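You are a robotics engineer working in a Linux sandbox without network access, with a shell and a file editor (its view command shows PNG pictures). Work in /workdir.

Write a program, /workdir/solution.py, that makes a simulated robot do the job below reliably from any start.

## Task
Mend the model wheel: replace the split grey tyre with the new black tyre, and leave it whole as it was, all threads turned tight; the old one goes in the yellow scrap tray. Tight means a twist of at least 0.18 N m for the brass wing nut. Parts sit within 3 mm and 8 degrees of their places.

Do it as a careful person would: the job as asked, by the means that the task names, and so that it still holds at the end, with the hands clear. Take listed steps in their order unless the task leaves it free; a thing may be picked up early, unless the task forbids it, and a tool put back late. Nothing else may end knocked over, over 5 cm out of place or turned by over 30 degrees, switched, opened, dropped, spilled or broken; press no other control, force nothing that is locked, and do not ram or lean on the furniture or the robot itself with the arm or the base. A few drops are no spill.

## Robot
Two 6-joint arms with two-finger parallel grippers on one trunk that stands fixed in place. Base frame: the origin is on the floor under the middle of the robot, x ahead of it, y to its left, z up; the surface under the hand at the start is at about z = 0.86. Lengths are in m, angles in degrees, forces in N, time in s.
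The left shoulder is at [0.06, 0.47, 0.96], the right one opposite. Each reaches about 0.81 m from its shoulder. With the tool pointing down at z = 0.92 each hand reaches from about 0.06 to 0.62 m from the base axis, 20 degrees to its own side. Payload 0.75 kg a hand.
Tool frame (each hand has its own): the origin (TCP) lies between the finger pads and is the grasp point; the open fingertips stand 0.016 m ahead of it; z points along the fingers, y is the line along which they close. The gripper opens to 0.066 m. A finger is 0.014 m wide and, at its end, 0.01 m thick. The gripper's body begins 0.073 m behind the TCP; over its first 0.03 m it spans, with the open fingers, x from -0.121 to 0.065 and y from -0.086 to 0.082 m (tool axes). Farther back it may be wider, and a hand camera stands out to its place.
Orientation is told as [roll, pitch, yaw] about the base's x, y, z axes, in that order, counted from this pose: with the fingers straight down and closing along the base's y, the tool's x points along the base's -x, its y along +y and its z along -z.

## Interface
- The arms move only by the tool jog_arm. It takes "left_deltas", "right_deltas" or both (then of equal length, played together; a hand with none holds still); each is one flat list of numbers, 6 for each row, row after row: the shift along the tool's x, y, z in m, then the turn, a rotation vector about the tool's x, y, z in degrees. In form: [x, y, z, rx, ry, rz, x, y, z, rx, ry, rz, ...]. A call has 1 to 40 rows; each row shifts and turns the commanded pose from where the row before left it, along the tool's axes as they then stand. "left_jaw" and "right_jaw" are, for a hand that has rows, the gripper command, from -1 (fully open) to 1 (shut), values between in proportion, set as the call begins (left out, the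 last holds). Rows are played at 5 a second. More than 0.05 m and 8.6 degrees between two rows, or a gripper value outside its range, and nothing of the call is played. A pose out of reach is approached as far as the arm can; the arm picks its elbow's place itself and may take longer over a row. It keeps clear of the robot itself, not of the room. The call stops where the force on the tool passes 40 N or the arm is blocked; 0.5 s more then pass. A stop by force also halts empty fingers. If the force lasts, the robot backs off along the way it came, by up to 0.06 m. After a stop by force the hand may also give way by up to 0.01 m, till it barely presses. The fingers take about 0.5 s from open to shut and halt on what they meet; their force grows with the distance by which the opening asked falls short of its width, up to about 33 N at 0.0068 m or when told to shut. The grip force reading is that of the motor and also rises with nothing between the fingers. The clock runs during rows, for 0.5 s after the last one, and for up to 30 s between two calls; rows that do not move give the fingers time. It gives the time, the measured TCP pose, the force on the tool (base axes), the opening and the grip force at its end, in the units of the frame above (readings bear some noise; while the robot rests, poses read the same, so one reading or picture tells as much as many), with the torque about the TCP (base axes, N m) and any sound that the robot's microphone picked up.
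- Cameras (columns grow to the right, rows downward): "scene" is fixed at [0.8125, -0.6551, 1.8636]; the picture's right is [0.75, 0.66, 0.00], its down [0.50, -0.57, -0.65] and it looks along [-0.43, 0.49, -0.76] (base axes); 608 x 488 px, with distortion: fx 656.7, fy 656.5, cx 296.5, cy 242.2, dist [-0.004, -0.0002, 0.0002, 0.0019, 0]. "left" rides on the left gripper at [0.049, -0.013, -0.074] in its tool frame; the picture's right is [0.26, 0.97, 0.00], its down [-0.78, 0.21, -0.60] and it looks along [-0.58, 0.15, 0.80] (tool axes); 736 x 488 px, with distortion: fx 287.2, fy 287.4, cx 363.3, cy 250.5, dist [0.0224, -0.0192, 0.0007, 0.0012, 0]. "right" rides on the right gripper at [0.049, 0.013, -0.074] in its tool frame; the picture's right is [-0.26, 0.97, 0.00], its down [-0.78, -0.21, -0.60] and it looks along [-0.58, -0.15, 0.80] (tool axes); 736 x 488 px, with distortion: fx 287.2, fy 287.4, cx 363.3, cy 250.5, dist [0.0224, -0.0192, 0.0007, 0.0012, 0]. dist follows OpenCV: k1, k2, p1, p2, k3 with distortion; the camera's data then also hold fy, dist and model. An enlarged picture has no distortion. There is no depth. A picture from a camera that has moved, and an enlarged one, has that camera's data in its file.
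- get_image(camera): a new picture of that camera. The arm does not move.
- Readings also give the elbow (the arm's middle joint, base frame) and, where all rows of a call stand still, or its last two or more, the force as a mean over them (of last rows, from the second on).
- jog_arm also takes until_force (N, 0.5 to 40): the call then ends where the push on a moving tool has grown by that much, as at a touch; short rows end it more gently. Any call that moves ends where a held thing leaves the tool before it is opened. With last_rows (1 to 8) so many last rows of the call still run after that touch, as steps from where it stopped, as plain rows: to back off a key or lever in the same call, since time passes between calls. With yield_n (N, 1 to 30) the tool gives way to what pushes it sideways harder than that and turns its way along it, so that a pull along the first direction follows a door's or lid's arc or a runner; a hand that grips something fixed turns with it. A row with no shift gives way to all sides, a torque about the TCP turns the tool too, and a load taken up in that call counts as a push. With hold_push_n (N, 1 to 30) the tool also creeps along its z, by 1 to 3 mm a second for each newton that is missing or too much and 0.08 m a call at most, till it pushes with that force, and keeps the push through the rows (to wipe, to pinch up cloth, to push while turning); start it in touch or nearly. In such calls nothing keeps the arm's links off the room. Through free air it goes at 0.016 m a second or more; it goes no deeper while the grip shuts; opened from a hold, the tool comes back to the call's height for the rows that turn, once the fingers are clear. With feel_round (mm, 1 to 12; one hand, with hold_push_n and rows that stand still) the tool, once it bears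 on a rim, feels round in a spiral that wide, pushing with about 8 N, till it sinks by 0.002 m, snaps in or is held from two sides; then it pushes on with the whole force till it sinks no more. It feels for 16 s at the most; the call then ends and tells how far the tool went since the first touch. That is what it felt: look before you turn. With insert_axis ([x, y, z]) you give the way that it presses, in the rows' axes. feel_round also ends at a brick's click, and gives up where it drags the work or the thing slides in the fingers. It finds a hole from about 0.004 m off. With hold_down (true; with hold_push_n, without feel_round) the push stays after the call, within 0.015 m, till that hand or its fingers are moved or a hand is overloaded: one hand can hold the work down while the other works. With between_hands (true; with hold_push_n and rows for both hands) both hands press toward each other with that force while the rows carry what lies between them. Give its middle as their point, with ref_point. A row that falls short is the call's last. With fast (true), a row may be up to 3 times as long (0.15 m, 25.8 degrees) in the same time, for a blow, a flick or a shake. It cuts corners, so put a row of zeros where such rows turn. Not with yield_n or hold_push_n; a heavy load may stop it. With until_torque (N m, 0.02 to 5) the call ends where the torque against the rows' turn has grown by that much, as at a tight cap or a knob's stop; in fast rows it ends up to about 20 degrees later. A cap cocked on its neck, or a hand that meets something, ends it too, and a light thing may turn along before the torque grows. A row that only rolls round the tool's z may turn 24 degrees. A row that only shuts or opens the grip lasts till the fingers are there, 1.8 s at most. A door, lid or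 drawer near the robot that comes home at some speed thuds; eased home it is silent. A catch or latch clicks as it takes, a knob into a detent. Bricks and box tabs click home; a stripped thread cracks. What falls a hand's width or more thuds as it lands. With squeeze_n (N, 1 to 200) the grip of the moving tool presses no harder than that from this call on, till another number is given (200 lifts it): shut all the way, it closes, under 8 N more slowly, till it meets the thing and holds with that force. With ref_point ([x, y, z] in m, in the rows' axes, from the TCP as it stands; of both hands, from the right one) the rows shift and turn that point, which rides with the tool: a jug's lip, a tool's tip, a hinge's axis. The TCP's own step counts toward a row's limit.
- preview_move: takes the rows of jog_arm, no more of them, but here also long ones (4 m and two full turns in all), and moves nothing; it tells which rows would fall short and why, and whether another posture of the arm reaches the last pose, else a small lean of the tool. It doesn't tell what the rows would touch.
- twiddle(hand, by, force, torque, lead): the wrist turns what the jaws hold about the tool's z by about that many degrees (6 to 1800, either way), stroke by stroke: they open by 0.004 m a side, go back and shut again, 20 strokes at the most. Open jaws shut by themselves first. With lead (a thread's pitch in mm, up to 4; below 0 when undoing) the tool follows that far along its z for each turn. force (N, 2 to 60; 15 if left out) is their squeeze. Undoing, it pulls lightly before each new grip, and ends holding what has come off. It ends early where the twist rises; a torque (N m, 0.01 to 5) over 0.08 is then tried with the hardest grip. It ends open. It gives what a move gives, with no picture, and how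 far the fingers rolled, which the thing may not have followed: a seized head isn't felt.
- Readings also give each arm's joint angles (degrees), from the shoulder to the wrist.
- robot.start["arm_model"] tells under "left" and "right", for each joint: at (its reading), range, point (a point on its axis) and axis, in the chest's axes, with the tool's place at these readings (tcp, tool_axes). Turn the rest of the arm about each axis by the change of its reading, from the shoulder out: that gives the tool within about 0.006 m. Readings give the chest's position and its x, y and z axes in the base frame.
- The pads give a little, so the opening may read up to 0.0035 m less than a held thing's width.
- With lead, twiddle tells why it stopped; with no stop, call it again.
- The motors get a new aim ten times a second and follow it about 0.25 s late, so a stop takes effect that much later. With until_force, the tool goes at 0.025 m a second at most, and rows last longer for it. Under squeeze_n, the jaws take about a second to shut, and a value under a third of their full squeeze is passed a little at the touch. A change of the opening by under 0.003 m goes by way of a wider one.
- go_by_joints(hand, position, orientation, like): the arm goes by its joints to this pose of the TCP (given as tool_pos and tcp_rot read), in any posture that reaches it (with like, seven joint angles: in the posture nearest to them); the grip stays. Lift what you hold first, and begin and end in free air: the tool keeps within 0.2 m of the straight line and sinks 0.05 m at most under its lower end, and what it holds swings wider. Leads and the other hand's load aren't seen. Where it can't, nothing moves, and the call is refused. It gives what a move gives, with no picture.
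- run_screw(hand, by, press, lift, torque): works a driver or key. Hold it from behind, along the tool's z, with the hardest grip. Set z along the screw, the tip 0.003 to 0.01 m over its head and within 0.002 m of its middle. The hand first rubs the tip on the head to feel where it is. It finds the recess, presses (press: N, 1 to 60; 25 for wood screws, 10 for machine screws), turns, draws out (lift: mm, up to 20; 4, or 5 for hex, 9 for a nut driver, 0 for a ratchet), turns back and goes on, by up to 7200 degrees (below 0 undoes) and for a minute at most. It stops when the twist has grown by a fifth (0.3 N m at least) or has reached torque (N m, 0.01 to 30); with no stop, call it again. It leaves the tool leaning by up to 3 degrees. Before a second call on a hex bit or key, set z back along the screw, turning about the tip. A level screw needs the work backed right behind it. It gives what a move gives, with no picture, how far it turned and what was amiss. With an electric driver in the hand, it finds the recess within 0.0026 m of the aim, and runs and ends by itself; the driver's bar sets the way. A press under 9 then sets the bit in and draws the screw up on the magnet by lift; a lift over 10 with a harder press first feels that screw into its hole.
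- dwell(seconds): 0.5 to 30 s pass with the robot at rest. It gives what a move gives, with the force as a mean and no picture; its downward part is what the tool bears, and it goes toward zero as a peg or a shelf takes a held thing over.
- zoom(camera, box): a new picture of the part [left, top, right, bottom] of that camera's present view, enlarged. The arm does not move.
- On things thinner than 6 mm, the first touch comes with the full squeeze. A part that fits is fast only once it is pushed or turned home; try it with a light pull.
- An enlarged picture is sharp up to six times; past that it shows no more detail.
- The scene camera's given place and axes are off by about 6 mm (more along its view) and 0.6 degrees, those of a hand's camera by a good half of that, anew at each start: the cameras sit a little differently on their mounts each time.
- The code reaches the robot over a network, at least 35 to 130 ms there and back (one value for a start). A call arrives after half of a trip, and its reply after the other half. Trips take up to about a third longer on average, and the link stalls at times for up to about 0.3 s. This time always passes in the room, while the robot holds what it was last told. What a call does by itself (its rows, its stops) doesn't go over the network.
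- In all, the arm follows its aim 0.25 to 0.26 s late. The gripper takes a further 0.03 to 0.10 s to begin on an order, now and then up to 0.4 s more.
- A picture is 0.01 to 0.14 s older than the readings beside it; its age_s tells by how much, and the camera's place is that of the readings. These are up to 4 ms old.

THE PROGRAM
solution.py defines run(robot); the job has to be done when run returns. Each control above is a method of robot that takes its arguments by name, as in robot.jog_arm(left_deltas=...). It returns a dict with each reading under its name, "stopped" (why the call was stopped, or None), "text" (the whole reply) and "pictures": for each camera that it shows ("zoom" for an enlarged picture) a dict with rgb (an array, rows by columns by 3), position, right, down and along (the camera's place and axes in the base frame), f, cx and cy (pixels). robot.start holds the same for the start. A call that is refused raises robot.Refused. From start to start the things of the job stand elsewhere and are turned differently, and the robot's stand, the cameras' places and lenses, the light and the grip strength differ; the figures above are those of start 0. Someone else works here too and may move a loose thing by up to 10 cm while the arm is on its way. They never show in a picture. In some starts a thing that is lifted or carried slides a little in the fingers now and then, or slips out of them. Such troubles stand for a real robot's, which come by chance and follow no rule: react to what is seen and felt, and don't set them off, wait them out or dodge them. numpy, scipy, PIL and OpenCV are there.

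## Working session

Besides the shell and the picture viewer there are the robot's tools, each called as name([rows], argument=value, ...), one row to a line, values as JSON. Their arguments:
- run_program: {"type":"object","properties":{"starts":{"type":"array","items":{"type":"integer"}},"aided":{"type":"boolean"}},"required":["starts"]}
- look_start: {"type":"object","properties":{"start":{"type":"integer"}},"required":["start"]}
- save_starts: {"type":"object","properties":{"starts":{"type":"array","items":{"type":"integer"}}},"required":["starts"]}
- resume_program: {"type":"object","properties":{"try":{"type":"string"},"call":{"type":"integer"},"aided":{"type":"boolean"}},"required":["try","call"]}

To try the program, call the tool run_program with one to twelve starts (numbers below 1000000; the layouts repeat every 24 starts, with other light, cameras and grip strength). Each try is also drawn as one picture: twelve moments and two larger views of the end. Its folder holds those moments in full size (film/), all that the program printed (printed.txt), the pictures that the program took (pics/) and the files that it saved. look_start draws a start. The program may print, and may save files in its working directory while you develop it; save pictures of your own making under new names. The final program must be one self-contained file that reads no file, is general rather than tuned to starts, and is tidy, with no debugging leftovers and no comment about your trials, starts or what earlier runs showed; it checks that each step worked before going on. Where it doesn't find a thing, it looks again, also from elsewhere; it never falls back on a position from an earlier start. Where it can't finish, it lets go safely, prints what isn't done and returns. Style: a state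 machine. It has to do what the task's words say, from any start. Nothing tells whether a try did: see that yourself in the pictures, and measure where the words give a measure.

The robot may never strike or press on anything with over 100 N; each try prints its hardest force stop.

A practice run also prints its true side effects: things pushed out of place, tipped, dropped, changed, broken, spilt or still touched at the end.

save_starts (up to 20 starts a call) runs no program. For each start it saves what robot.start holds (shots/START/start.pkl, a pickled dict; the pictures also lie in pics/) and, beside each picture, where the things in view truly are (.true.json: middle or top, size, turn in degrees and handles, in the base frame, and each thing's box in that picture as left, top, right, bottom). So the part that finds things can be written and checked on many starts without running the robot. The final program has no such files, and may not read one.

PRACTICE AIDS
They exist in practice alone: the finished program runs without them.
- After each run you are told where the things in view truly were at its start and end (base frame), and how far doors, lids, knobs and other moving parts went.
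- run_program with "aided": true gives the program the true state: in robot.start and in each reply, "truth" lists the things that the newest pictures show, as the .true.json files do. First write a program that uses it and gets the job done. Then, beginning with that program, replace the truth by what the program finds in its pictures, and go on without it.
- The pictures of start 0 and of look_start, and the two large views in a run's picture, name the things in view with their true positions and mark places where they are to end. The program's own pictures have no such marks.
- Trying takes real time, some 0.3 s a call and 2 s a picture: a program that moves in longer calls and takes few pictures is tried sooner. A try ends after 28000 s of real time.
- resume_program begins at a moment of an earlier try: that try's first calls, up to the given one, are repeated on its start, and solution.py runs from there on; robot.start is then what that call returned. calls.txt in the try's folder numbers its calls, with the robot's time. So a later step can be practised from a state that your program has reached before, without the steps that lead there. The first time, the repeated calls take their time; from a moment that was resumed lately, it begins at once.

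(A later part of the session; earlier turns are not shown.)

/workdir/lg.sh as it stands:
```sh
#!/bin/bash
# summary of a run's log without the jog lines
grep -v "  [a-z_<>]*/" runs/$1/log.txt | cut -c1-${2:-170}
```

run_program(starts=[24,26,27,29,33,36])

```text
start 24: the program ran to its end; ended at 1320 s after 1055 calls; force stops 0; side effects: none; picture: runs/034_start24/film.png
truly, at the start (base frame, m): new black tyre middle [0.509, -0.176, 0.872], turned 136.0 degrees; red bead ring middle [0.4, -0.17, 0.922], turned -90.0 degrees; brass wing nut middle [0.4, -0.17, 0.935], turned -90.0 degrees; split grey tyre middle [0.4, -0.17, 0.906], turned -90.0 degrees; yellow scrap tray top [0.395, 0.009, 0.864], turned -81.0 degrees; silver wheel rim middle [0.4, -0.17, 0.912], turned -90.0 degrees; failed grey print with shifted layers middle [0.556, -0.269, 0.867], turned 164.0 degrees; wooden backing block middle [0.65, -0.39, 0.879], turned 94.0 degrees; spare drill battery middle [0.63, -0.15, 0.918], turned 0.0 degrees; battery charger middle [0.63, -0.17, 0.884], turned 0.0 degrees; left catch of the spare battery middle [0.664, -0.15, 0.919], slid to -0.0 (shut 0.0, open 0.003); yellow scrap tray middle [0.395, 0.009, 0.872], turned -81.0 degrees
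truly, at the end (base frame, m): new black tyre middle [0.4, -0.17, 0.906], turned 142.0 degrees; red bead ring middle [0.401, -0.17, 0.922], turned -68.0 degrees; brass wing nut middle [0.4, -0.17, 0.934], turned -41.0 degrees; split grey tyre middle [0.396, 0.009, 0.876], turned -50.0 degrees; yellow scrap tray top [0.395, 0.009, 0.864], turned -81.0 degrees; failed grey print with shifted layers middle [0.556, -0.269, 0.867], turned 164.0 degrees; wooden backing block middle [0.65, -0.39, 0.879], turned 94.0 degrees; white USB test lamp middle [0.597, -0.619, 0.864], turned 105.0 degrees
truly, parts that move: left catch of the spare battery slides from 0 (shut) to 3 (open) mm: -0 at the start, -0 to -0 on the way, -0 at the end; right catch of the spare battery slides from 0 (shut) to 3 (open) mm: -0 at the start, -0 to -0 on the way, -0 at the end
Mishap: the wing nut is not well in the hand
Mishap: the wing nut is not as it should be
Mishap: the wing nut is not well in the hand
Mishap: the wing nut is not well in the hand
Mishap: the wing nut is not well in the hand
Mishap: the wing nut is not well in the hand
Done: the new tyre is on, the wing nut is tight and the old tyre is in the tray.

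start 26: the program ran to its end; ended at 1357 s after 1169 calls; force stops 0; side effects: none; picture: runs/034_start26/film.png
truly, at the start (base frame, m): new black tyre middle [0.452, -0.194, 0.872], turned -25.0 degrees; red bead ring middle [0.4, 0.03, 0.922], turned -90.0 degrees; brass wing nut middle [0.4, 0.03, 0.935], turned -90.0 degrees; split grey tyre middle [0.4, 0.03, 0.906], turned -90.0 degrees; yellow scrap tray top [0.376, 0.167, 0.864], turned -70.0 degrees; yellow scrap tray middle [0.376, 0.167, 0.872], turned -70.0 degrees; right catch of the spare battery middle [0.596, 0.05, 0.919], slid to -0.0 (shut 0.0, open 0.003); failed grey print with shifted layers middle [0.556, -0.069, 0.867], turned 164.0 degrees; battery charger plug middle [0.65, 0.248, 0.96], turned 0.0 degrees; spare drill battery middle [0.63, 0.05, 0.918], turned 0.0 degrees; battery charger cord middle [0.625, 0.19, 0.874]; battery charger middle [0.63, 0.03, 0.884], turned 0.0 degrees
truly, at the end (base frame, m): new black tyre middle [0.4, 0.03, 0.906], turned -90.0 degrees; red bead ring middle [0.401, 0.03, 0.922], turned 57.0 degrees; brass wing nut middle [0.4, 0.03, 0.934], turned -131.0 degrees; split grey tyre middle [0.377, 0.171, 0.876], turned -51.0 degrees; yellow scrap tray top [0.376, 0.167, 0.864], turned -70.0 degrees; yellow scrap tray middle [0.376, 0.167, 0.872], turned -70.0 degrees; white USB test lamp middle [0.597, -0.419, 0.864], turned 105.0 degrees; battery charger plug middle [0.65, 0.248, 0.96], turned 0.0 degrees
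truly, parts that move: right catch of the spare battery slides from 0 (shut) to 3 (open) mm: -0 at the start, -0 to -0 on the way, -0 at the end
Mishap: the wing nut is not well in the hand
Mishap: the wing nut is not well in the hand
Not done: "inspect" and the steps after it; the wing nut is not in its place

start 27: the program ran to its end; ended at 884 s after 774 calls; force stops 0; side effects: none; picture: runs/034_start27/film.png
truly, at the start (base frame, m): new black tyre middle [0.491, -0.095, 0.872], turned -75.0 degrees; red bead ring middle [0.4, -0.07, 0.922], turned -90.0 degrees; brass wing nut middle [0.4, -0.07, 0.935], turned -90.0 degrees; split grey tyre middle [0.4, -0.07, 0.906], turned -90.0 degrees; yellow scrap tray top [0.462, 0.07, 0.864], turned -106.0 degrees; yellow scrap tray middle [0.462, 0.07, 0.872], turned -106.0 degrees; failed grey print with shifted layers middle [0.556, -0.169, 0.867], turned 164.0 degrees; right catch of the spare battery middle [0.596, -0.05, 0.919], slid to -0.0 (shut 0.0, open 0.003); spare drill battery middle [0.63, -0.05, 0.918], turned 0.0 degrees; battery charger middle [0.63, -0.07, 0.884], turned 0.0 degrees; battery charger plug middle [0.65, 0.148, 0.96], turned 0.0 degrees; left catch of the spare battery middle [0.664, -0.05, 0.919], slid to -0.0 (shut 0.0, open 0.003); wooden backing block middle [0.65, -0.29, 0.879], turned 94.0 degrees; battery charger cord middle [0.625, 0.09, 0.874]
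truly, at the end (base frame, m): new black tyre middle [0.4, -0.07, 0.906], turned -77.0 degrees; red bead ring middle [0.4, -0.07, 0.922], turned -7.0 degrees; brass wing nut middle [0.4, -0.07, 0.934], turned 147.0 degrees; split grey tyre middle [0.464, 0.072, 0.876], turned -11.0 degrees; yellow scrap tray top [0.462, 0.07, 0.864], turned -106.0 degrees; white USB test lamp middle [0.597, -0.519, 0.864], turned 105.0 degrees; failed grey print with shifted layers middle [0.556, -0.169, 0.867], turned 164.0 degrees; wooden backing block middle [0.65, -0.29, 0.879], turned 94.0 degrees
truly, parts that move: right catch of the spare battery slides from 0 (shut) to 3 (open) mm: -0 at the start, -0 to -0 on the way, -0 at the end; left catch of the spare battery slides from 0 (shut) to 3 (open) mm: -0 at the start, -0 to -0 on the way, -0 at the end
Done: the new tyre is on, the wing nut is tight and the old tyre is in the tray.

start 29: the program ran to its end; ended at 891 s after 736 calls; force stops 0; side effects: none; picture: runs/034_start29/film.png
truly, at the start (base frame, m): new black tyre middle [0.474, 0.078, 0.872], turned -139.0 degrees; red bead ring middle [0.4, 0.08, 0.922], turned -90.0 degrees; brass wing nut middle [0.4, 0.08, 0.935], turned -90.0 degrees; split grey tyre middle [0.4, 0.08, 0.906], turned -90.0 degrees; yellow scrap tray top [0.443, -0.136, 0.864], turned 92.0 degrees; yellow scrap tray middle [0.443, -0.136, 0.872], turned 92.0 degrees; right catch of the spare battery middle [0.596, 0.1, 0.919], slid to -0.0 (shut 0.0, open 0.003); failed grey print with shifted layers middle [0.556, -0.019, 0.867], turned 164.0 degrees; spare drill battery middle [0.63, 0.1, 0.918], turned 0.0 degrees; battery charger plug middle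 [0.65, 0.298, 0.96], turned 0.0 degrees; battery charger cord middle [0.625, 0.24, 0.874]; battery charger middle [0.63, 0.08, 0.884], turned 0.0 degrees; wooden backing block middle [0.65, -0.14, 0.879], turned 94.0 degrees
truly, at the end (base frame, m): new black tyre middle [0.4, 0.08, 0.906], turned -164.0 degrees; red bead ring middle [0.4, 0.081, 0.922], turned -55.0 degrees; brass wing nut middle [0.4, 0.08, 0.934], turned -128.0 degrees; split grey tyre middle [0.446, -0.131, 0.876], turned -92.0 degrees; yellow scrap tray top [0.443, -0.136, 0.864], turned 92.0 degrees; yellow scrap tray middle [0.443, -0.136, 0.872], turned 92.0 degrees; white USB test lamp middle [0.597, -0.369, 0.864], turned 105.0 degrees; battery charger plug middle [0.65, 0.298, 0.96], turned 0.0 degrees; battery charger cord middle [0.625, 0.24, 0.874]
truly, parts that move: right catch of the spare battery slides from 0 (shut) to 3 (open) mm: -0 at the start, -0 to -0 on the way, -0 at the end
Done: the new tyre is on, the wing nut is tight and the old tyre is in the tray.

start 33: the program ran to its end; ended at 1090 s after 926 calls; force stops 0; side effects: none; picture: runs/034_start33/film.png
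truly, at the start (base frame, m): new black tyre middle [0.459, -0.179, 0.872], turned -6.0 degrees; red bead ring middle [0.4, 0.03, 0.922], turned -90.0 degrees; brass wing nut middle [0.4, 0.03, 0.935], turned -90.0 degrees; split grey tyre middle [0.4, 0.03, 0.906], turned -90.0 degrees; yellow scrap tray top [0.398, 0.171, 0.864], turned -76.0 degrees; yellow scrap tray middle [0.398, 0.171, 0.872], turned -76.0 degrees; failed grey print with shifted layers middle [0.556, -0.069, 0.867], turned 164.0 degrees; right catch of the spare battery middle [0.596, 0.05, 0.919], slid to -0.0 (shut 0.0, open 0.003); spare drill battery middle [0.63, 0.05, 0.918], turned 0.0 degrees; battery charger plug middle [0.65, 0.248, 0.96], turned 0.0 degrees; battery charger cord middle [0.625, 0.19, 0.874]; battery charger middle [0.63, 0.03, 0.884], turned 0.0 degrees
truly, at the end (base frame, m): new black tyre middle [0.4, 0.03, 0.906], turned -39.0 degrees; red bead ring middle [0.4, 0.031, 0.922], turned -160.0 degrees; brass wing nut middle [0.4, 0.03, 0.934], turned 43.0 degrees; split grey tyre middle [0.397, 0.169, 0.876], turned -38.0 degrees; yellow scrap tray top [0.398, 0.171, 0.864], turned -76.0 degrees; yellow scrap tray middle [0.398, 0.171, 0.872], turned -76.0 degrees; white USB test lamp middle [0.597, -0.419, 0.864], turned 105.0 degrees; battery charger plug middle [0.65, 0.248, 0.96], turned 0.0 degrees
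truly, parts that move: right catch of the spare battery slides from 0 (shut) to 3 (open) mm: -0 at the start, -0 to -0 on the way, -0 at the end; left catch of the spare battery slides from 0 (shut) to 3 (open) mm: -0 at the start, -0 to -0 on the way, -0 at the end
Mishap: stopped in row 9 (left hand): the held thing left the tool; the commanded pose is now the measured one
Done: the new tyre is on, the wing nut is tight and the old tyre is in the tray.

start 36: the program ran to its end; ended at 858 s after 746 calls; force stops 0; side effects: none; picture: runs/034_start36/film.png
truly, at the start (base frame, m): new black tyre middle [0.449, 0.06, 0.872], turned 147.0 degrees; red bead ring middle [0.45, 0.13, 0.922], turned -90.0 degrees; brass wing nut middle [0.45, 0.13, 0.935], turned -90.0 degrees; split grey tyre middle [0.45, 0.13, 0.906], turned -90.0 degrees; yellow scrap tray top [0.467, 0.291, 0.864], turned -116.0 degrees; yellow scrap tray middle [0.467, 0.291, 0.872], turned -116.0 degrees
truly, at the end (base frame, m): new black tyre middle [0.45, 0.13, 0.906], turned 171.0 degrees; red bead ring middle [0.45, 0.131, 0.922], turned -75.0 degrees; brass wing nut middle [0.45, 0.13, 0.934], turned 57.0 degrees; split grey tyre middle [0.468, 0.289, 0.876], turned -36.0 degrees; yellow scrap tray top [0.467, 0.291, 0.864], turned -116.0 degrees; yellow scrap tray middle [0.467, 0.291, 0.872], turned -116.0 degrees; white USB test lamp middle [0.647, -0.319, 0.864], turned 105.0 degrees; battery charger plug middle [0.7, 0.348, 0.96], turned 0.0 degrees
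truly, parts that move: left catch of the spare battery slides from 0 (shut) to 3 (open) mm: -0 at the start, -0 to -0 on the way, -0 at the end; right catch of the spare battery slides from 0 (shut) to 3 (open) mm: -0 at the start, -0 to -0 on the way, -0 at the end
Done: the new tyre is on, the wing nut is tight and the old tyre is in the tray.
```

```bash
cd /workdir && ./lg.sh 034_start24 150 | grep -v "SEE.*see_nut" | head -120
```

```text
#0 == find_wheel call 0 t=0 real=0
#4 SEE1 find_wheel wheel [ 397.3 -164.8  856.9] tilt 0.3 yaw -0 m=0.74 
#4 axle [ 397.2 -164.8  860. ] off [0. 0. 0.]
#4 tray [ -0.3 180.9 860. ] 10.0 0.9935 None
#7 SEE2 locate black tyre [109.9  -5.4 859.3] tilt 0.7 yaw -2 m=0.57 
#13 SEE3 calibrate red bead ring [ -0.1  -4.9 921. ] tilt 0.7 yaw 0 m=0.66 
#17 SEE4 calibrate red bead ring [  4.4  -1.9 918. ] tilt 1.0 yaw 0 m=0.63 
#21 SEE5 calibrate red bead ring [  0.2   0.2 918.4] tilt 0.2 yaw -0 m=0.61 
#25 SEE6 calibrate red bead ring [ -0.2  -0.2 918.1] tilt 0.2 yaw 0 m=0.64 
#25 cal [ 0.5 -0.1  0.3  0.4 -0.5 -2.3] [-0.  -1.7  0.5 -2.8 -1.7  3.3] [-0.244 -0.264  0.041] 0.5626
#25 SEE7 find_wheel wheel [  0.   0. 860.] tilt 0.0 yaw -0 m=0.58 
#25 SEE8 find_wheel wheel [  0.   0. 860.] tilt 0.0 yaw -0 m=0.59 
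#25 SEE9 find_wheel wheel [  0.   0. 860.] tilt 0.0 yaw -0 m=0.55 
#25 SEE10 find_wheel wheel [  0.   0. 860.] tilt 0.0 yaw -0 m=0.54 
#27 == undo_nut call 27 t=34 real=40
#142 heights [924.  926.1 926.5 927.1 927.7 928.4 929.  929.4 929.9 930.9 930.8 931.4 932.  931.9 931.9]
#152 SEE26 undo_nut red bead ring [  0.1  -0.1 918. ] tilt 1.1 yaw -0 m=0.38 
#158 spot [-0.032 -0.1    0.05 ] 0.064 0.1961
#160 MISHAP the wing nut is not well in the hand
#164 == undo_nut call 164 t=227 real=287
#168 SEE27 locate brass wing nut [ -0.7 -11.4 923. ] tilt 88.6 yaw -168 m=0.06 
#172 SEE28 locate brass wing nut [ 12.7 265.8 859.2] tilt 88.9 yaw 89 m=0.06 
#174 SEE29 locate brass wing nut [-72.3 149.5 861.9] tilt 22.1 yaw 104 m=0.07 
#176 SEE30 locate brass wing nut [  7.5 -74.4 860. ] tilt 1.8 yaw 17 m=0.22 
#178 SEE31 locate brass wing nut [ 42.1 158.9 860.9] tilt 61.2 yaw -151 m=0.18 
#182 SEE32 locate brass wing nut [225.9 276.8 864.2] tilt 91.2 yaw -148 m=0.03 
#183 SEE33 locate brass wing nut [ 271.8 -142.2  858.5] tilt 128.0 yaw 163 m=0.08 
#184 SEE34 locate brass wing nut [ 208.5 -144.2  864.3] tilt 90.4 yaw 79 m=0.11 
#185 SEE35 locate brass wing nut [-56.2 125.8 858.3] tilt 128.8 yaw 94 m=0.21 
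#189 SEE36 locate brass wing nut [  9.8   7.9 918.8] tilt 90.2 yaw -44 m=0.07 
#193 SEE37 locate brass wing nut [-61.7 121.9 865.6] tilt 90.4 yaw 131 m=0.20 
#195 SEE38 locate brass wing nut [  6.1 -76.6 856.6] tilt 177.3 yaw -145 m=0.53 
#195 == remove_nut call 195 t=294 real=395
#195 == remove_ring call 195 t=294 real=395
#198 grasp bead ring right  roll 2.9 lean [-0. -0.] cost 3.4
#203 SEE39 spot red bead ring [  0.1   0.  917.7] tilt 1.2 yaw 0 m=0.65 
#203 grasp bead ring right  roll 2.9 lean [-0. -0.] cost 5.3
#237 spot [ 0.068 -0.08   0.05 ] 0.0588 0.1061
#241 SEE40 in_hand red bead ring [ 74.7 -75.5 902.6] tilt 5.1 yaw -16 m=0.79 
#241 held bead ring [ 0.6 -0.1 17.7] [ 0.8 -0.7] -135.3
#254 let go bead ring tilt 1.7721
#256 SEE41 spot red bead ring [ 69.2 -79.4 859.9] tilt 0.7 yaw -16 m=0.78 
#256 == remove_ring call 256 t=352 real=456
#256 == scrap_tyre call 256 t=352 real=456
#259 grasp grey tyre right  roll 2.9 lean [-0. -0.] cost 0.1432
#265 SEE42 spot grey tyre [  0.2  -0.1 894.5] tilt 0.7 yaw 1 m=0.46 
#265 grasp grey tyre right  roll 2.9 lean [-0. -0.] cost 0.8118
#310 SEE43 in_hand grey tyre [ -2.5  -3.1 944.4] tilt 3.2 yaw -2 m=0.59 
#310 held grey tyre [ 0.6 -0.1 22.3] [ 0.133 -0.201] -133.1
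#316 tray [ -5.2 180.8 860. ] 10.0 0.7509 None
#320 SEE44 in_hand grey tyre [ -5.2 182.3 900.7] tilt 7.6 yaw 11 m=0.58 
#320 held grey tyre [ 0.6 -0.1 22.3] [ 0.036 -0.281] -135.9
#331 let go grey tyre tilt 4.7
#333 SEE45 spot grey tyre [ -5.7 179.5 865.2] tilt 0.5 yaw 12 m=0.52 
#333 == scrap_tyre call 333 t=420 real=514
#333 == fit_tyre call 333 t=420 real=514
#338 SEE46 spot rim [  0.3   0.2 889.6] tilt 1.4 yaw -4 m=0.63 
#341 grasp black tyre right  roll -3.8 lean [-0. -0.] cost 0.8916
#346 SEE47 spot black tyre [109.1  -5.9 860.1] tilt 0.7 yaw -2 m=0.58 
#346 grasp black tyre right  roll -3.8 lean [-0. -0.] cost 0.9296
#371 SEE48 in_hand black tyre [106.4  -7.5 883.3] tilt 0.7 yaw -0 m=0.60 
#371 held black tyre [ 0.5 -0.1 20.6] [-0.265 -0.384] -149.8
#376 SEE49 in_hand black tyre [ -0.4   0.1 955.1] tilt 6.5 yaw 12 m=0.59 
#376 held black tyre [ 0.4 -0.1 20.6] [-0.184 -0.312] -150.3
#420 came to 0.8945
#425 SEE50 spot black tyre [  0.2  -0.2 893.8] tilt 0.8 yaw 13 m=0.49 
#425 == fit_tyre call 425 t=502 real=585
#425 == fit_ring call 425 t=502 real=585
#428 grasp bead ring right  roll 0.9554 lean [-0. -0.] cost 0.7829
#434 SEE51 spot red bead ring [ 70.1 -80.2 859.8] tilt 0.4 yaw -14 m=0.78 
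#434 grasp bead ring right  roll 1.092 lean [-0. -0.] cost 0.4709
#449 SEE52 in_hand red bead ring [ 66.8 -82.2 884.2] tilt 0.3 yaw -13 m=0.79 
#449 held bead ring [ 0.5 -0.1 16.9] [-0.136 -0.423] -137.1
#454 SEE53 in_hand red bead ring [  0.2   0.3 961.9] tilt 4.4 yaw -0 m=0.80 
#454 held bead ring [ 0.6 -0.1 16.9] [-0.223 -0.391] -137.7
#485 came to 0.9177
#490 SEE54 spot red bead ring [ -0.4  -0.  918.1] tilt 1.8 yaw -0 m=0.71 
#490 == fit_ring call 490 t=561 real=642
#490 == start_nut call 490 t=561 real=642
#493 grasp wing nut right  roll 91.5 lean [  1.5 -36.8] cost 153.8
#499 SEE55 spot brass wing nut [  3.9 -75.7 856.6] tilt 175.8 yaw -147 m=0.66 
#499 grasp wing nut right  roll 89.4 lean [  0.3 -36.8] cost 150.2
#542 SEE56 in_hand brass wing nut [  0.8 -75.9 884.1] tilt 176.2 yaw -147 m=0.41 
#542 held wing nut [-5.4  0.   5.5] [40.1 -1.1] 88.2
#546 spot [-0.032 -0.1    0.05 ] 0.0612 0.1961
#550 SEE57 in_hand brass wing nut [-30.2 -98.9 897.8] tilt 107.5 yaw 81 m=0.46 
#550 held wing nut [-5.1 -0.3  5. ] [38.6 -0.8] 86.3
#563 let go wing nut tilt 105.0
#568 SEE58 locate brass wing nut [ -5.  -13.  933.1] tilt 91.2 yaw -164 m=0.06 
#572 SEE59 locate brass wing nut [-21.1 -95.1 858. ] tilt 108.1 yaw -94 m=0.41 
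#575 grasp wing nut right  roll -36.9 lean [-26.3  21. ] cost 81.2
#580 SEE60 spot brass wing nut [-29.  -98.  855.2] tilt 101.1 yaw -87 m=0.30 
#580 MISHAP the wing nut is not as it should be
#584 == start_nut call 584 t=663 real=750
#588 SEE61 locate brass wing nut [-15.3   3.7 933.4] tilt 94.4 yaw 46 m=0.07 
#592 SEE62 locate brass wing nut [-21.2 -95.7 854.9] tilt 92.8 yaw -98 m=0.30 
#594 SEE63 locate brass wing nut [ 13.3 269.3 857.9] tilt 87.9 yaw 84 m=0.04 
#596 SEE64 locate brass wing nut [ 49.  156.5 858.5] tilt 91.2 yaw -120 m=0.22 
#598 SEE65 locate brass wing nut [-60.  115.6 867.5] tilt 21.3 yaw -58 m=0.22 
#602 SEE66 locate brass wing nut [-26.9 -92.7 858.6] tilt 89.8 yaw -103 m=0.54 
#605 grasp wing nut right  roll -46.5 lean [-22.3  25.3] cost 63.5
#610 SEE67 spot brass wing nut [-29.5 -98.7 854.6] tilt 91.0 yaw -99 m=0.58 
#610 grasp wing nut right  roll -42.0 lean [-24.2  23.4] cost 65.8
#627 MISHAP the wing nut is not well in the hand
#630 == start_nut call 630 t=731 real=823
#634 SEE68 locate brass wing nut [-15.8   3.6 932.5] tilt 93.5 yaw 47 m=0.07 
#638 SEE69 locate brass wing nut [ 11.  265.2 857.7] tilt 88.0 yaw 88 m=0.05 
#640 SEE70 locate brass wing nut [ 36.9 -55.1 855. ] tilt 88.2 yaw 82 m=0.51 
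#643 grasp wing nut right  roll -42.8 lean [ 11.8 -10.5] cost 122.0
#648 SEE71 spot brass wing nut [ 34.5 -61.1 855.1] tilt 85.1 yaw 82 m=0.49 
#648 grasp wing nut right loose roll -94.0 lean [-0.2 -4. ] cost 24.3
#654 SEE72 spot brass wing nut [ 34.2 -61.7 856.2] tilt 84.7 yaw 83 m=0.38 
#654 grasp wing nut right loose roll -94.0 lean [-0.2 -4. ] cost 5.9
#697 spot [-0.032 -0.1    0.05 ] 0.06 0.1961
#712 let go wing nut tilt 0.2434
#717 SEE73 locate brass wing nut [ -5.3 -12.9 932.4] tilt 91.0 yaw -163 m=0.06 
#721 SEE74 locate brass wing nut [-35.1 -95.6 860.1] tilt 93.3 yaw -164 m=0.32 
#723 SEE75 locate brass wing nut [-62.1 131.8 866.3] tilt 89.7 yaw 103 m=0.25 
#725 SEE76 locate brass wing nut [-78.6 197.2 866.6] tilt 176.3 yaw 91 m=0.19 
#727 SEE77 locate brass wing nut [-63.5 147.5 857.3] tilt 86.1 yaw 105 m=0.24 
```

```bash
cd /workdir && ./lg.sh 034_start26 150 | grep -v "SEE.*see_nut" | head -120; ./lg.sh 034_start26 150 | tail -12
```

```text
#0 == find_wheel call 0 t=0 real=0
#4 SEE1 find_wheel wheel [411.1  39.8 867. ] tilt 0.1 yaw -1 m=0.68 
#4 axle [411.   39.7 860. ] off [0. 0. 0.]
#4 tray [-26.7 138.5 860. ] 15.0 0.9982 None
#7 SEE2 locate black tyre [  53.2 -225.   870.8] tilt 0.6 yaw 5 m=0.63 
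#13 SEE3 calibrate red bead ring [-11.2   2.5 920.1] tilt 5.4 yaw 0 m=0.56 
#17 SEE4 calibrate red bead ring [  5.4  -2.6 918.4] tilt 1.7 yaw -0 m=0.64 
#21 SEE5 calibrate red bead ring [ -0.3   0.2 918.2] tilt 1.2 yaw 0 m=0.58 
#25 SEE6 calibrate red bead ring [ -0.1  -0.3 917.4] tilt 1.3 yaw 0 m=0.63 
#25 cal [ 0.1  0.3 -0.8 -2.9 -3.9  0.2] [-13.7   3.6  -3.1  -0.2   3.1   1. ] [-0.221 -0.162 -0.134] 0.7182
#25 SEE7 find_wheel wheel [  0.   0. 860.] tilt 0.0 yaw -1 m=0.72 
#25 SEE8 find_wheel wheel [  0.   0. 860.] tilt 0.0 yaw -1 m=0.70 
#25 SEE9 find_wheel wheel [  0.   0. 860.] tilt 0.0 yaw -1 m=0.73 
#25 SEE10 find_wheel wheel [  0.   0. 860.] tilt 0.0 yaw -1 m=0.73 
#27 == undo_nut call 27 t=37 real=39
#179 heights [925.5 926.3 926.6 926.7 926.5 928.5 928.7 929.5 930.  930.4 930.9 931.8 931.1 931.4]
#194 SEE25 undo_nut red bead ring [  0.1   0.  917.7] tilt 0.4 yaw -0 m=0.40 
#200 spot [-0.096  0.044  0.05 ] 0.042 0.0963
#204 SEE26 in_hand brass wing nut [-95.4  43.2 907. ] tilt 5.2 yaw -163 m=0.72 
#204 held wing nut [ 0.3 -0.1 20.2] [-2.7  2. ] -0.0937
#218 let go wing nut tilt 0.3349
#220 SEE27 spot brass wing nut [-96.6  44.3 858.4] tilt 2.1 yaw -161 m=0.62 
#220 == remove_nut call 220 t=262 real=336
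#220 == remove_ring call 220 t=262 real=336
#223 grasp bead ring left  roll 5.8 lean [-0. -0.] cost 3.6
#229 SEE28 spot red bead ring [  0.1  -0.9 918.5] tilt 0.2 yaw -0 m=0.67 
#229 grasp bead ring left  roll 5.8 lean [-0. -0.] cost 4.3
#269 spot [0.096 0.154 0.05 ] 0.0564 0.0336
#273 SEE29 in_hand red bead ring [ 98.5 153.2 907. ] tilt 5.4 yaw 13 m=0.82 
#273 held bead ring [ 0.5  0.  19.9] [-2.4 -0.4] 134.6
#288 let go bead ring tilt 0.7285
#290 SEE30 spot red bead ring [ 96.  152.8 858.7] tilt 0.8 yaw 14 m=0.82 
#290 == remove_ring call 290 t=322 real=409
#290 == scrap_tyre call 290 t=322 real=409
#293 grasp grey tyre left  roll 5.8 lean [-0. -0.] cost 0.2899
#299 SEE31 spot grey tyre [ -0.1  -0.4 894.3] tilt 0.4 yaw 0 m=0.46 
#299 grasp grey tyre left  roll 5.8 lean [-0. -0.] cost 0.7201
#339 SEE32 in_hand grey tyre [ -0.6  -0.3 945.7] tilt 4.1 yaw 0 m=0.55 
#339 held grey tyre [-0.2 -0.1 23.1] [-0.6 -0. ] 135.0
#345 tray [-25.5 138.4 860. ] 15.0 0.9487 None
#349 SEE33 in_hand grey tyre [-21.2 133.7 902.5] tilt 5.4 yaw 6 m=0.57 
#349 held grey tyre [-0.2 -0.  23.1] [-0.7 -0. ] 132.3
#362 let go grey tyre tilt 0.7836
#364 SEE34 spot grey tyre [-25.5 140.2 863.3] tilt 0.7 yaw 6 m=0.53 
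#364 == scrap_tyre call 364 t=384 real=475
#364 == fit_tyre call 364 t=384 real=475
#369 SEE35 spot rim [  0.1   0.  890. ] tilt 0.4 yaw -1 m=0.68 
#372 grasp black tyre right  roll -5.1 lean [-0. -0.] cost 55.8
#381 SEE36 calibrate black tyre [  37.9 -237.6  865.1] tilt 1.6 yaw 5 m=0.23 
#385 SEE37 calibrate black tyre [  43.4 -232.6  858. ] tilt 0.5 yaw 5 m=0.64 
#389 SEE38 calibrate black tyre [  45.8 -228.3  859.8] tilt 0.6 yaw 5 m=0.62 
#393 SEE39 calibrate black tyre [  53.8 -225.1  860. ] tilt 0.8 yaw 5 m=0.65 
#393 cal [ 0.2  0.3 -0.2 -1.3 -0.4 -4.1] [ 8.2 10.7  1.1 -0.6  3.  -2.2] [-0.012 -0.39   0.064] 0.6151
#393 SEE40 set_true black tyre [  53.2 -225.   860. ] tilt 0.6 yaw 5 m=0.62 
#393 SEE41 set_true black tyre [  53.2 -225.   860. ] tilt 0.6 yaw 5 m=0.58 
#393 SEE42 set_true black tyre [  53.2 -225.   860. ] tilt 0.6 yaw 5 m=0.64 
#399 SEE43 spot black tyre [  53.2 -225.   859.9] tilt 0.4 yaw 5 m=0.58 
#399 grasp black tyre right  roll -5.1 lean [-0. -0.] cost 0.6455
#423 spot [-0.086 -0.062  0.05 ] 0.0539 0.0048
#427 SEE44 in_hand black tyre [-82.5 -61.2 899.8] tilt 5.0 yaw 20 m=0.61 
#427 held black tyre [ 1.6 -0.4 21.5] [-1.4  0.7] -155.1
#440 let go black tyre tilt 0.8548
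#442 SEE45 spot black tyre [-85.7 -61.2 860.4] tilt 0.3 yaw 19 m=0.61 
#445 grasp black tyre left  roll 46.6 lean [-0. -0.] cost 2.6
#452 SEE46 spot black tyre [-86.  -63.9 860.2] tilt 0.1 yaw 19 m=0.59 
#452 grasp black tyre left  roll 46.8 lean [-0. -0.] cost 2.5
#472 SEE47 in_hand black tyre [-87.4 -61.8 883.5] tilt 1.3 yaw 20 m=0.59 
#472 held black tyre [ 0.8  0.2 22. ] [-1.  -0.9] 144.8
#477 SEE48 in_hand black tyre [  0.3  -1.2 961.5] tilt 5.9 yaw -16 m=0.60 
#477 held black tyre [ 0.8  0.2 22. ] [-0.9 -0.9] 144.8
#511 came to 0.895
#516 SEE49 spot black tyre [ -0.4   0.6 893.4] tilt 0.7 yaw -16 m=0.49 
#516 == fit_tyre call 516 t=539 real=605
#516 == fit_ring call 516 t=539 real=605
#519 grasp bead ring left  roll -43.2 lean [-0. -0.] cost 3.8
#525 SEE50 spot red bead ring [ 96.  153.3 858.9] tilt 0.6 yaw 14 m=0.79 
#525 grasp bead ring left  roll -43.2 lean [-0. -0.] cost 5.2
#544 SEE51 in_hand red bead ring [ 95.1 153.5 883.3] tilt 1.1 yaw 14 m=0.81 
#544 held bead ring [-1.2 -0.1 17.4] [-1.1  0.6] 90.9
#549 SEE52 in_hand red bead ring [  1.   -1.5 958.7] tilt 4.0 yaw 36 m=0.81 
#549 held bead ring [-1.1 -0.1 17.3] [-1.1  0.7] 92.9
#569 came to 0.9179
#574 SEE53 spot red bead ring [ -0.   -0.3 918.2] tilt 0.3 yaw 36 m=0.69 
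#574 == fit_ring call 574 t=590 real=656
#574 == start_nut call 574 t=590 real=656
#577 grasp wing nut left  roll 75.3 lean [-0. -0.] cost 29.8
#583 SEE54 spot brass wing nut [-96.2  44.7 858.6] tilt 2.2 yaw -162 m=0.63 
#583 grasp wing nut left  roll 75.1 lean [-0. -0.] cost 30.1
#607 SEE55 in_hand brass wing nut [-97.7  46.3 874.1] tilt 1.6 yaw -162 m=0.68 
#607 held wing nut [ 0.6  0.2 18.4] [-1.5 -0.9] 0.473
#612 SEE56 in_hand brass wing nut [  1.2  -1.8 961.1] tilt 7.3 yaw -91 m=0.67 
#612 held wing nut [ 1.1  0.1 17.7] [-1.9 -0.7] 0.3225
#624 came to 0.9319
#629 == drive_nut call 629 t=642 real=713
#686 MISHAP the wing nut is not well in the hand
#690 == drive_nut call 690 t=723 real=817
#694 SEE62 locate brass wing nut [  0.1  -1.4 927.1] tilt 1.2 yaw 98 m=0.66 
#777 heights [927.1 928.9 928.6 927.6 927.1 927.5 926.9]
#777 == undo_nut call 777 t=846 real=957
#845 MISHAP the wing nut is not well in the hand
#848 == undo_nut call 848 t=931 real=1082
#852 SEE74 locate brass wing nut [ -0.2  -1.  925.8] tilt 1.5 yaw 152 m=0.63 
#935 heights [925.8 928.8 929.6 930.2 930.7 931.2 931.8 932.  931.6 932.1]
#947 SEE84 undo_nut red bead ring [ -0.2  -0.4 919.2] tilt 1.2 yaw 36 m=0.34 
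#953 spot [-0.096  0.044  0.05 ] 0.042 0.0963
#957 SEE85 in_hand brass wing nut [-95.1  42.7 909.1] tilt 4.4 yaw -178 m=0.75 
#957 held wing nut [-1.4 -0.  14.8] [-2.   1.1] 0.4915
#968 let go wing nut tilt 0.8249
#970 SEE86 spot brass wing nut [-96.4  44.1 858.8] tilt 2.1 yaw -177 m=0.60 
#970 == remove_nut call 970 t=1092 real=1290
#970 == start_nut call 970 t=1092 real=1290
#973 grasp wing nut left  roll 59.2 lean [-0. -0.] cost 29.6
#977 SEE87 spot brass wing nut [-96.1  44.5 858.3] tilt 2.4 yaw -178 m=0.61 
#977 grasp wing nut left  roll 58.9 lean [-0. -0.] cost 31.0
#1005 SEE88 in_hand brass wing nut [-98.   47.  883.5] tilt 2.0 yaw -177 m=0.68 
#1005 held wing nut [ 0.5  0.2 18.9] [-2.1 -1.1] 0.1211
#1010 SEE89 in_hand brass wing nut [  1.4  -2.4 957.5] tilt 6.8 yaw -91 m=0.68 
#1010 held wing nut [ 0.9  0.1 18.3] [-2.4 -0.9] 0.1842
#1023 came to 0.9318
#1028 == drive_nut call 1028 t=1145 real=1359
#1121 == tighten_nut call 1121 t=1295 real=1527
#1156 twists 0. 0.03 0.08 0. 0.05 0.02 0.06 0.05 0.08 0.14 0.17 0.2 0.18 0.21 0.27 0.23 0.22 0.26 0.31 0.34 0.32
#1159 SEE102 see_nut brass wing nut [ -0.3  -0.4 926.4] tilt 2.4 yaw 47 m=0.65 
#1159 == inspect call 1159 t=1344 real=1587
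#1165 SEE103 spot brass wing nut [  0.8  -0.9 922.9] tilt 1.6 yaw 48 m=0.67 
#1165 Traceback (most recent call last):
  File "solution.py", line 1420, in run
    state = state()
  File "solution.py", line 1375, in inspect
    raise Failed(f'the {part.name} is not in its place')
<run_path>.Failed: the wing nut is not in its place
```

```bash
cd /workdir && awk -F'[# ]' '$2>=128 && $2<=166' runs/034_start24/log.txt | cut -c1-220; sed -n 140,166p runs/034_start24/calls.txt | cut -c1-200
```

```text
#128   undo_nut/release_nut/open_to r p=[  0.9  -0.  946. ] lean=[-0.5 -0.1] roll=110 aim=[-1.   2.   1.4] gap=39.9 F=[4.2 0.3 0.4] Tz=-0.04  
#129   see_nut/close_up/look r p=[  0.8  -0.1 945.9] lean=[-0.5 -0.1] roll=110 aim=[-0.9  2.   1.5] gap=39.9 F=[3.5 0.2 1.1] Tz=-0.03  
#130 SEE23 see_nut brass wing nut [ -0.5  -1.5 931.9] tilt 1.9 yaw 150 m=0.75 
#131   undo_nut/grip_nut/roll_to r p=[  0.4  -0.1 945.7] lean=[-0.5 -0.1] roll=-72 aim=[-0.6  1.7  1.7] gap=39.9 F=[ 2.6 -0.1 -0.3] Tz=0.0  
#132   grip_nut/shut/open_to r p=[  0.5  -0.2 945.6] lean=[-0.4 -0. ] roll=-72 aim=[-0.6  1.8  1.8] gap=12.7 F=[-1.3  0.   0.7] Tz=0.0  
#133   _run_code/undo_nut/roll_to r foot=[  0.1  -0.2 932.1] lean=[-0.7 -0.3] roll=109 aim=[0.1 1.1 1.7] gap=12.7 F=[-0.1  0.8  0.2] Tz=0.01  
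#134   undo_nut/release_nut/open_to r p=[ -0.5  -0.1 945.7] lean=[-0.3 -0.2] roll=110 aim=[0.1 1.1 1.7] gap=39.5 F=[-0.5 -0.4 -1.2] Tz=0.01  
#135   see_nut/close_up/look r p=[ -0.5  -0.  945.8] lean=[-0.3 -0.2] roll=110 aim=[0.  1.  1.6] gap=39.5 F=[-1.1  0.2 -0.5] Tz=-0.01  
#136 SEE24 see_nut brass wing nut [ -0.8  -1.2 931.9] tilt 2.0 yaw 152 m=0.74 
#137   undo_nut/grip_nut/roll_to r p=[ -0.    0.4 945.7] lean=[-0.5 -0.3] roll=-69 aim=[-0.6  1.1  1.7] gap=39.5 F=[-1.1  0.   0.5] Tz=-0.02  
#138   grip_nut/shut/open_to r p=[ -0.    0.3 945.7] lean=[-0.4 -0.1] roll=-69 aim=[-0.6  1.1  1.7] gap=12.7 F=[-0.7 -0.7  0.8] Tz=0.03  
#139   _run_code/undo_nut/roll_to r foot=[ -0.3  -0.  932. ] lean=[-0.6 -0.3] roll=109 aim=[0.2 1.4 1.6] gap=12.7 F=[-3.8 -0.6  0.6] Tz=0.01  
#140   undo_nut/release_nut/open_to r p=[ -0.3  -0.3 945.9] lean=[-0.2 -0.2] roll=110 aim=[0.1 1.4 1.5] gap=40.2 F=[-2.7 -1.3 -0.9] Tz=0.01  
#141   see_nut/close_up/look r p=[ -0.2  -0.2 946. ] lean=[-0.2 -0.2] roll=110 aim=[-0.1  1.4  1.4] gap=40.2 F=[-3.2  1.  -0.1] Tz=0.01  
#142 SEE25 see_nut brass wing nut [ -0.6  -1.3 931.9] tilt 2.0 yaw 151 m=0.73 
#142 heights [924.  926.1 926.5 927.1 927.7 928.4 929.  929.4 929.9 930.9 930.8 931.4 932.  931.9 931.9]
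#143   undo_nut/grip_nut/roll_to r p=[ -0.    0.2 946.1] lean=[-0.4 -0.2] roll=-71 aim=[-0.5  1.2  1.3] gap=40.2 F=[-2.3 -0.1 -1. ] Tz=-0.01  
#144   grip_nut/shut/open_to r p=[ -0.    0.1 946.2] lean=[-0.3 -0.2] roll=-71 aim=[-0.4  1.3  1.2] gap=12.9 F=[-1.2 -0.6 -0.4] Tz=0.01  
#145   _run_code/undo_nut/roll_to r foot=[  0.    0.1 931.9] lean=[-0.6 -0.4] roll=110 aim=[-0.3  1.4  1.2] gap=12.9 F=[-0.1 -0.6  3.4] Tz=-0.01  
#146   undo_nut/creep/nudge r foot=[  0.3   0.  932. ] lean=[-0.6 -0.4] roll=110 aim=[-0.5  1.7  3.6] gap=12.9 F=[ 1.6 -0.1  2.1] Tz=0.0  
#147   undo_nut/creep/nudge r foot=[ -0.1  -0.4 932.1] lean=[-0.5 -0.4] roll=110 aim=[0.1 1.7 6. ] gap=12.9 F=[-0.6  1.1 -1.8] Tz=-0.02  
#148   undo_nut/creep/nudge r foot=[  0.   -0.3 932.2] lean=[-0.6 -0.4] roll=110 aim=[0.2 1.9 8.5] gap=12.9 F=[ 3.1  0.9 -1.4] Tz=0.0  
#149   undo_nut/creep/nudge r foot=[  0.4  -0.1 933.2] lean=[-0.7 -0.3] roll=110 aim=[-0.2  1.9 10. ] gap=12.9 F=[ 5.5 -0.  -0.6] Tz=0.01  
#150   undo_nut/creep/nudge r foot=[  0.8  -0.  935. ] lean=[-0.9 -0.3] roll=110 aim=[-0.6  2.5 10.7] gap=12.9 F=[ 4.6  0.2 -2. ] Tz=-0.02  
#151   undo_nut/close_up/look r foot=[  0.7  -0.  935.3] lean=[-1.1 -0.2] roll=110 aim=[-0.5  2.4 10.4] gap=12.9 F=[ 4.8 -0.4 -2. ] Tz=0.01  
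#152 SEE26 undo_nut red bead ring [  0.1  -0.1 918. ] tilt 1.1 yaw -0 m=0.38 
#153   lift/creep/nudge r foot=[  0.8   0.8 940. ] lean=[-1.8 -0.4] roll=110 aim=[-1.1  1.8  8.2] gap=12.9 F=[7.5 0.9 1. ] Tz=0.0  
#154   lift/rise/move r foot=[ -1.   -0.9 958.5] lean=[-1.4 -0.4] roll=110 aim=[ 1.   1.7 13.6] gap=12.9 F=[ 0.6 -0.2 -3.5] Tz=0.0  
#155   set_aside/rise/move r foot=[ -0.9  -0.8 976.4] lean=[-1.4 -0.4] roll=110 aim=[ 0.5  1.6 12. ] gap=12.9 F=[ 1.5 -0.7 -3.6] Tz=-0.02  
#157   set_aside/ground/look r foot=[ -0.7  -0.4 977.3] lean=[-1.4 -0.4] roll=110 aim=[ 0.1  1.5 11.1] gap=12.9 F=[ 1.2 -0.5 -4.5] Tz=-0.01  
#158 spot [-0.032 -0.1    0.05 ] 0.064 0.1961
#159   put_down/travel/move r foot=[-28.3 -96.4 979. ] lean=[-6.  -0.2] roll=0 aim=[-2.9 -0.4  4.5] gap=12.6 F=[ 6.  -0.4  0.6] Tz=0.01  
#160   put_down/travel/move r foot=[ -30.2 -100.9  906.2] lean=[-6.6 -0.1] roll=0 aim=[-1.4  1.5 -4.7] gap=0.0 F=[1.6 0.3 2.2] Tz=0.0  
#160 MISHAP the wing nut is not well in the hand
#161   _run_code/recover/open_to r p=[ -32.2 -102.2  919.1] lean=[-6.5 -0.4] roll=0 aim=[-0.7  1.4 -3.5] gap=40.2 F=[-1.3  0.7  2. ] Tz=-0.06  
#162   recover/rise/move r p=[ -33.3 -103.1  977.1] lean=[-5.  -0.5] roll=0 aim=[1.4 1.6 8.3] gap=40.2 F=[ 0.6  0.5 -2.6] Tz=-0.02  
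#163   recover/rise/move r p=[ -33.8 -103.3  989.6] lean=[-4.9 -0.5] roll=0 aim=[1.8 1.6 7.7] gap=40.2 F=[ 0.1  0.3 -3. ] Tz=0.01  
#164   _run_code/recover/open_to r p=[ -33.6 -102.9  990.4] lean=[-4.9 -0.4] roll=0 aim=[1.4 1.4 6.9] gap=66.1 F=[-0.6 -0.1 -3.3] Tz=-0.03  
#164 == undo_nut call 164 t=227 real=287
#165   leads/travel/move r p=[ -15.8  -14.9 1007.8] lean=[-1.  -0.1] roll=-0 aim=[2.8 2.  0.6] gap=66.1 F=[-6.4 -0.  -1. ] Tz=0.0  
#166   leads/travel/move r p=[-13.8 -13.5 999.8] lean=[0.1 0. ] roll=0 aim=[2.1 2.8 0.8] gap=66.1 F=[-6.4 -0.7 -2.5] Tz=-0.03  
140 198.6 s jog_arm
141 199.6 s jog_arm
142 199.7 s zoom
143 202.7 s jog_arm
144 204.5 s jog_arm
145 207.2 s jog_arm
146 208.0 s jog_arm
147 208.8 s jog_arm
148 209.6 s jog_arm
149 210.4 s jog_arm
150 211.3 s jog_arm
151 212.3 s jog_arm
152 212.4 s zoom
153 213.4 s jog_arm
154 214.4 s jog_arm
155 215.3 s jog_arm
156 215.4 s zoom
157 216.5 s jog_arm
158 216.6 s zoom
159 220.3 s jog_arm
160 222.0 s jog_arm
161 223.4 s jog_arm
162 224.8 s jog_arm
163 225.6 s jog_arm
164 226.6 s jog_arm
165 228.1 s jog_arm
166 228.9 s jog_arm
```

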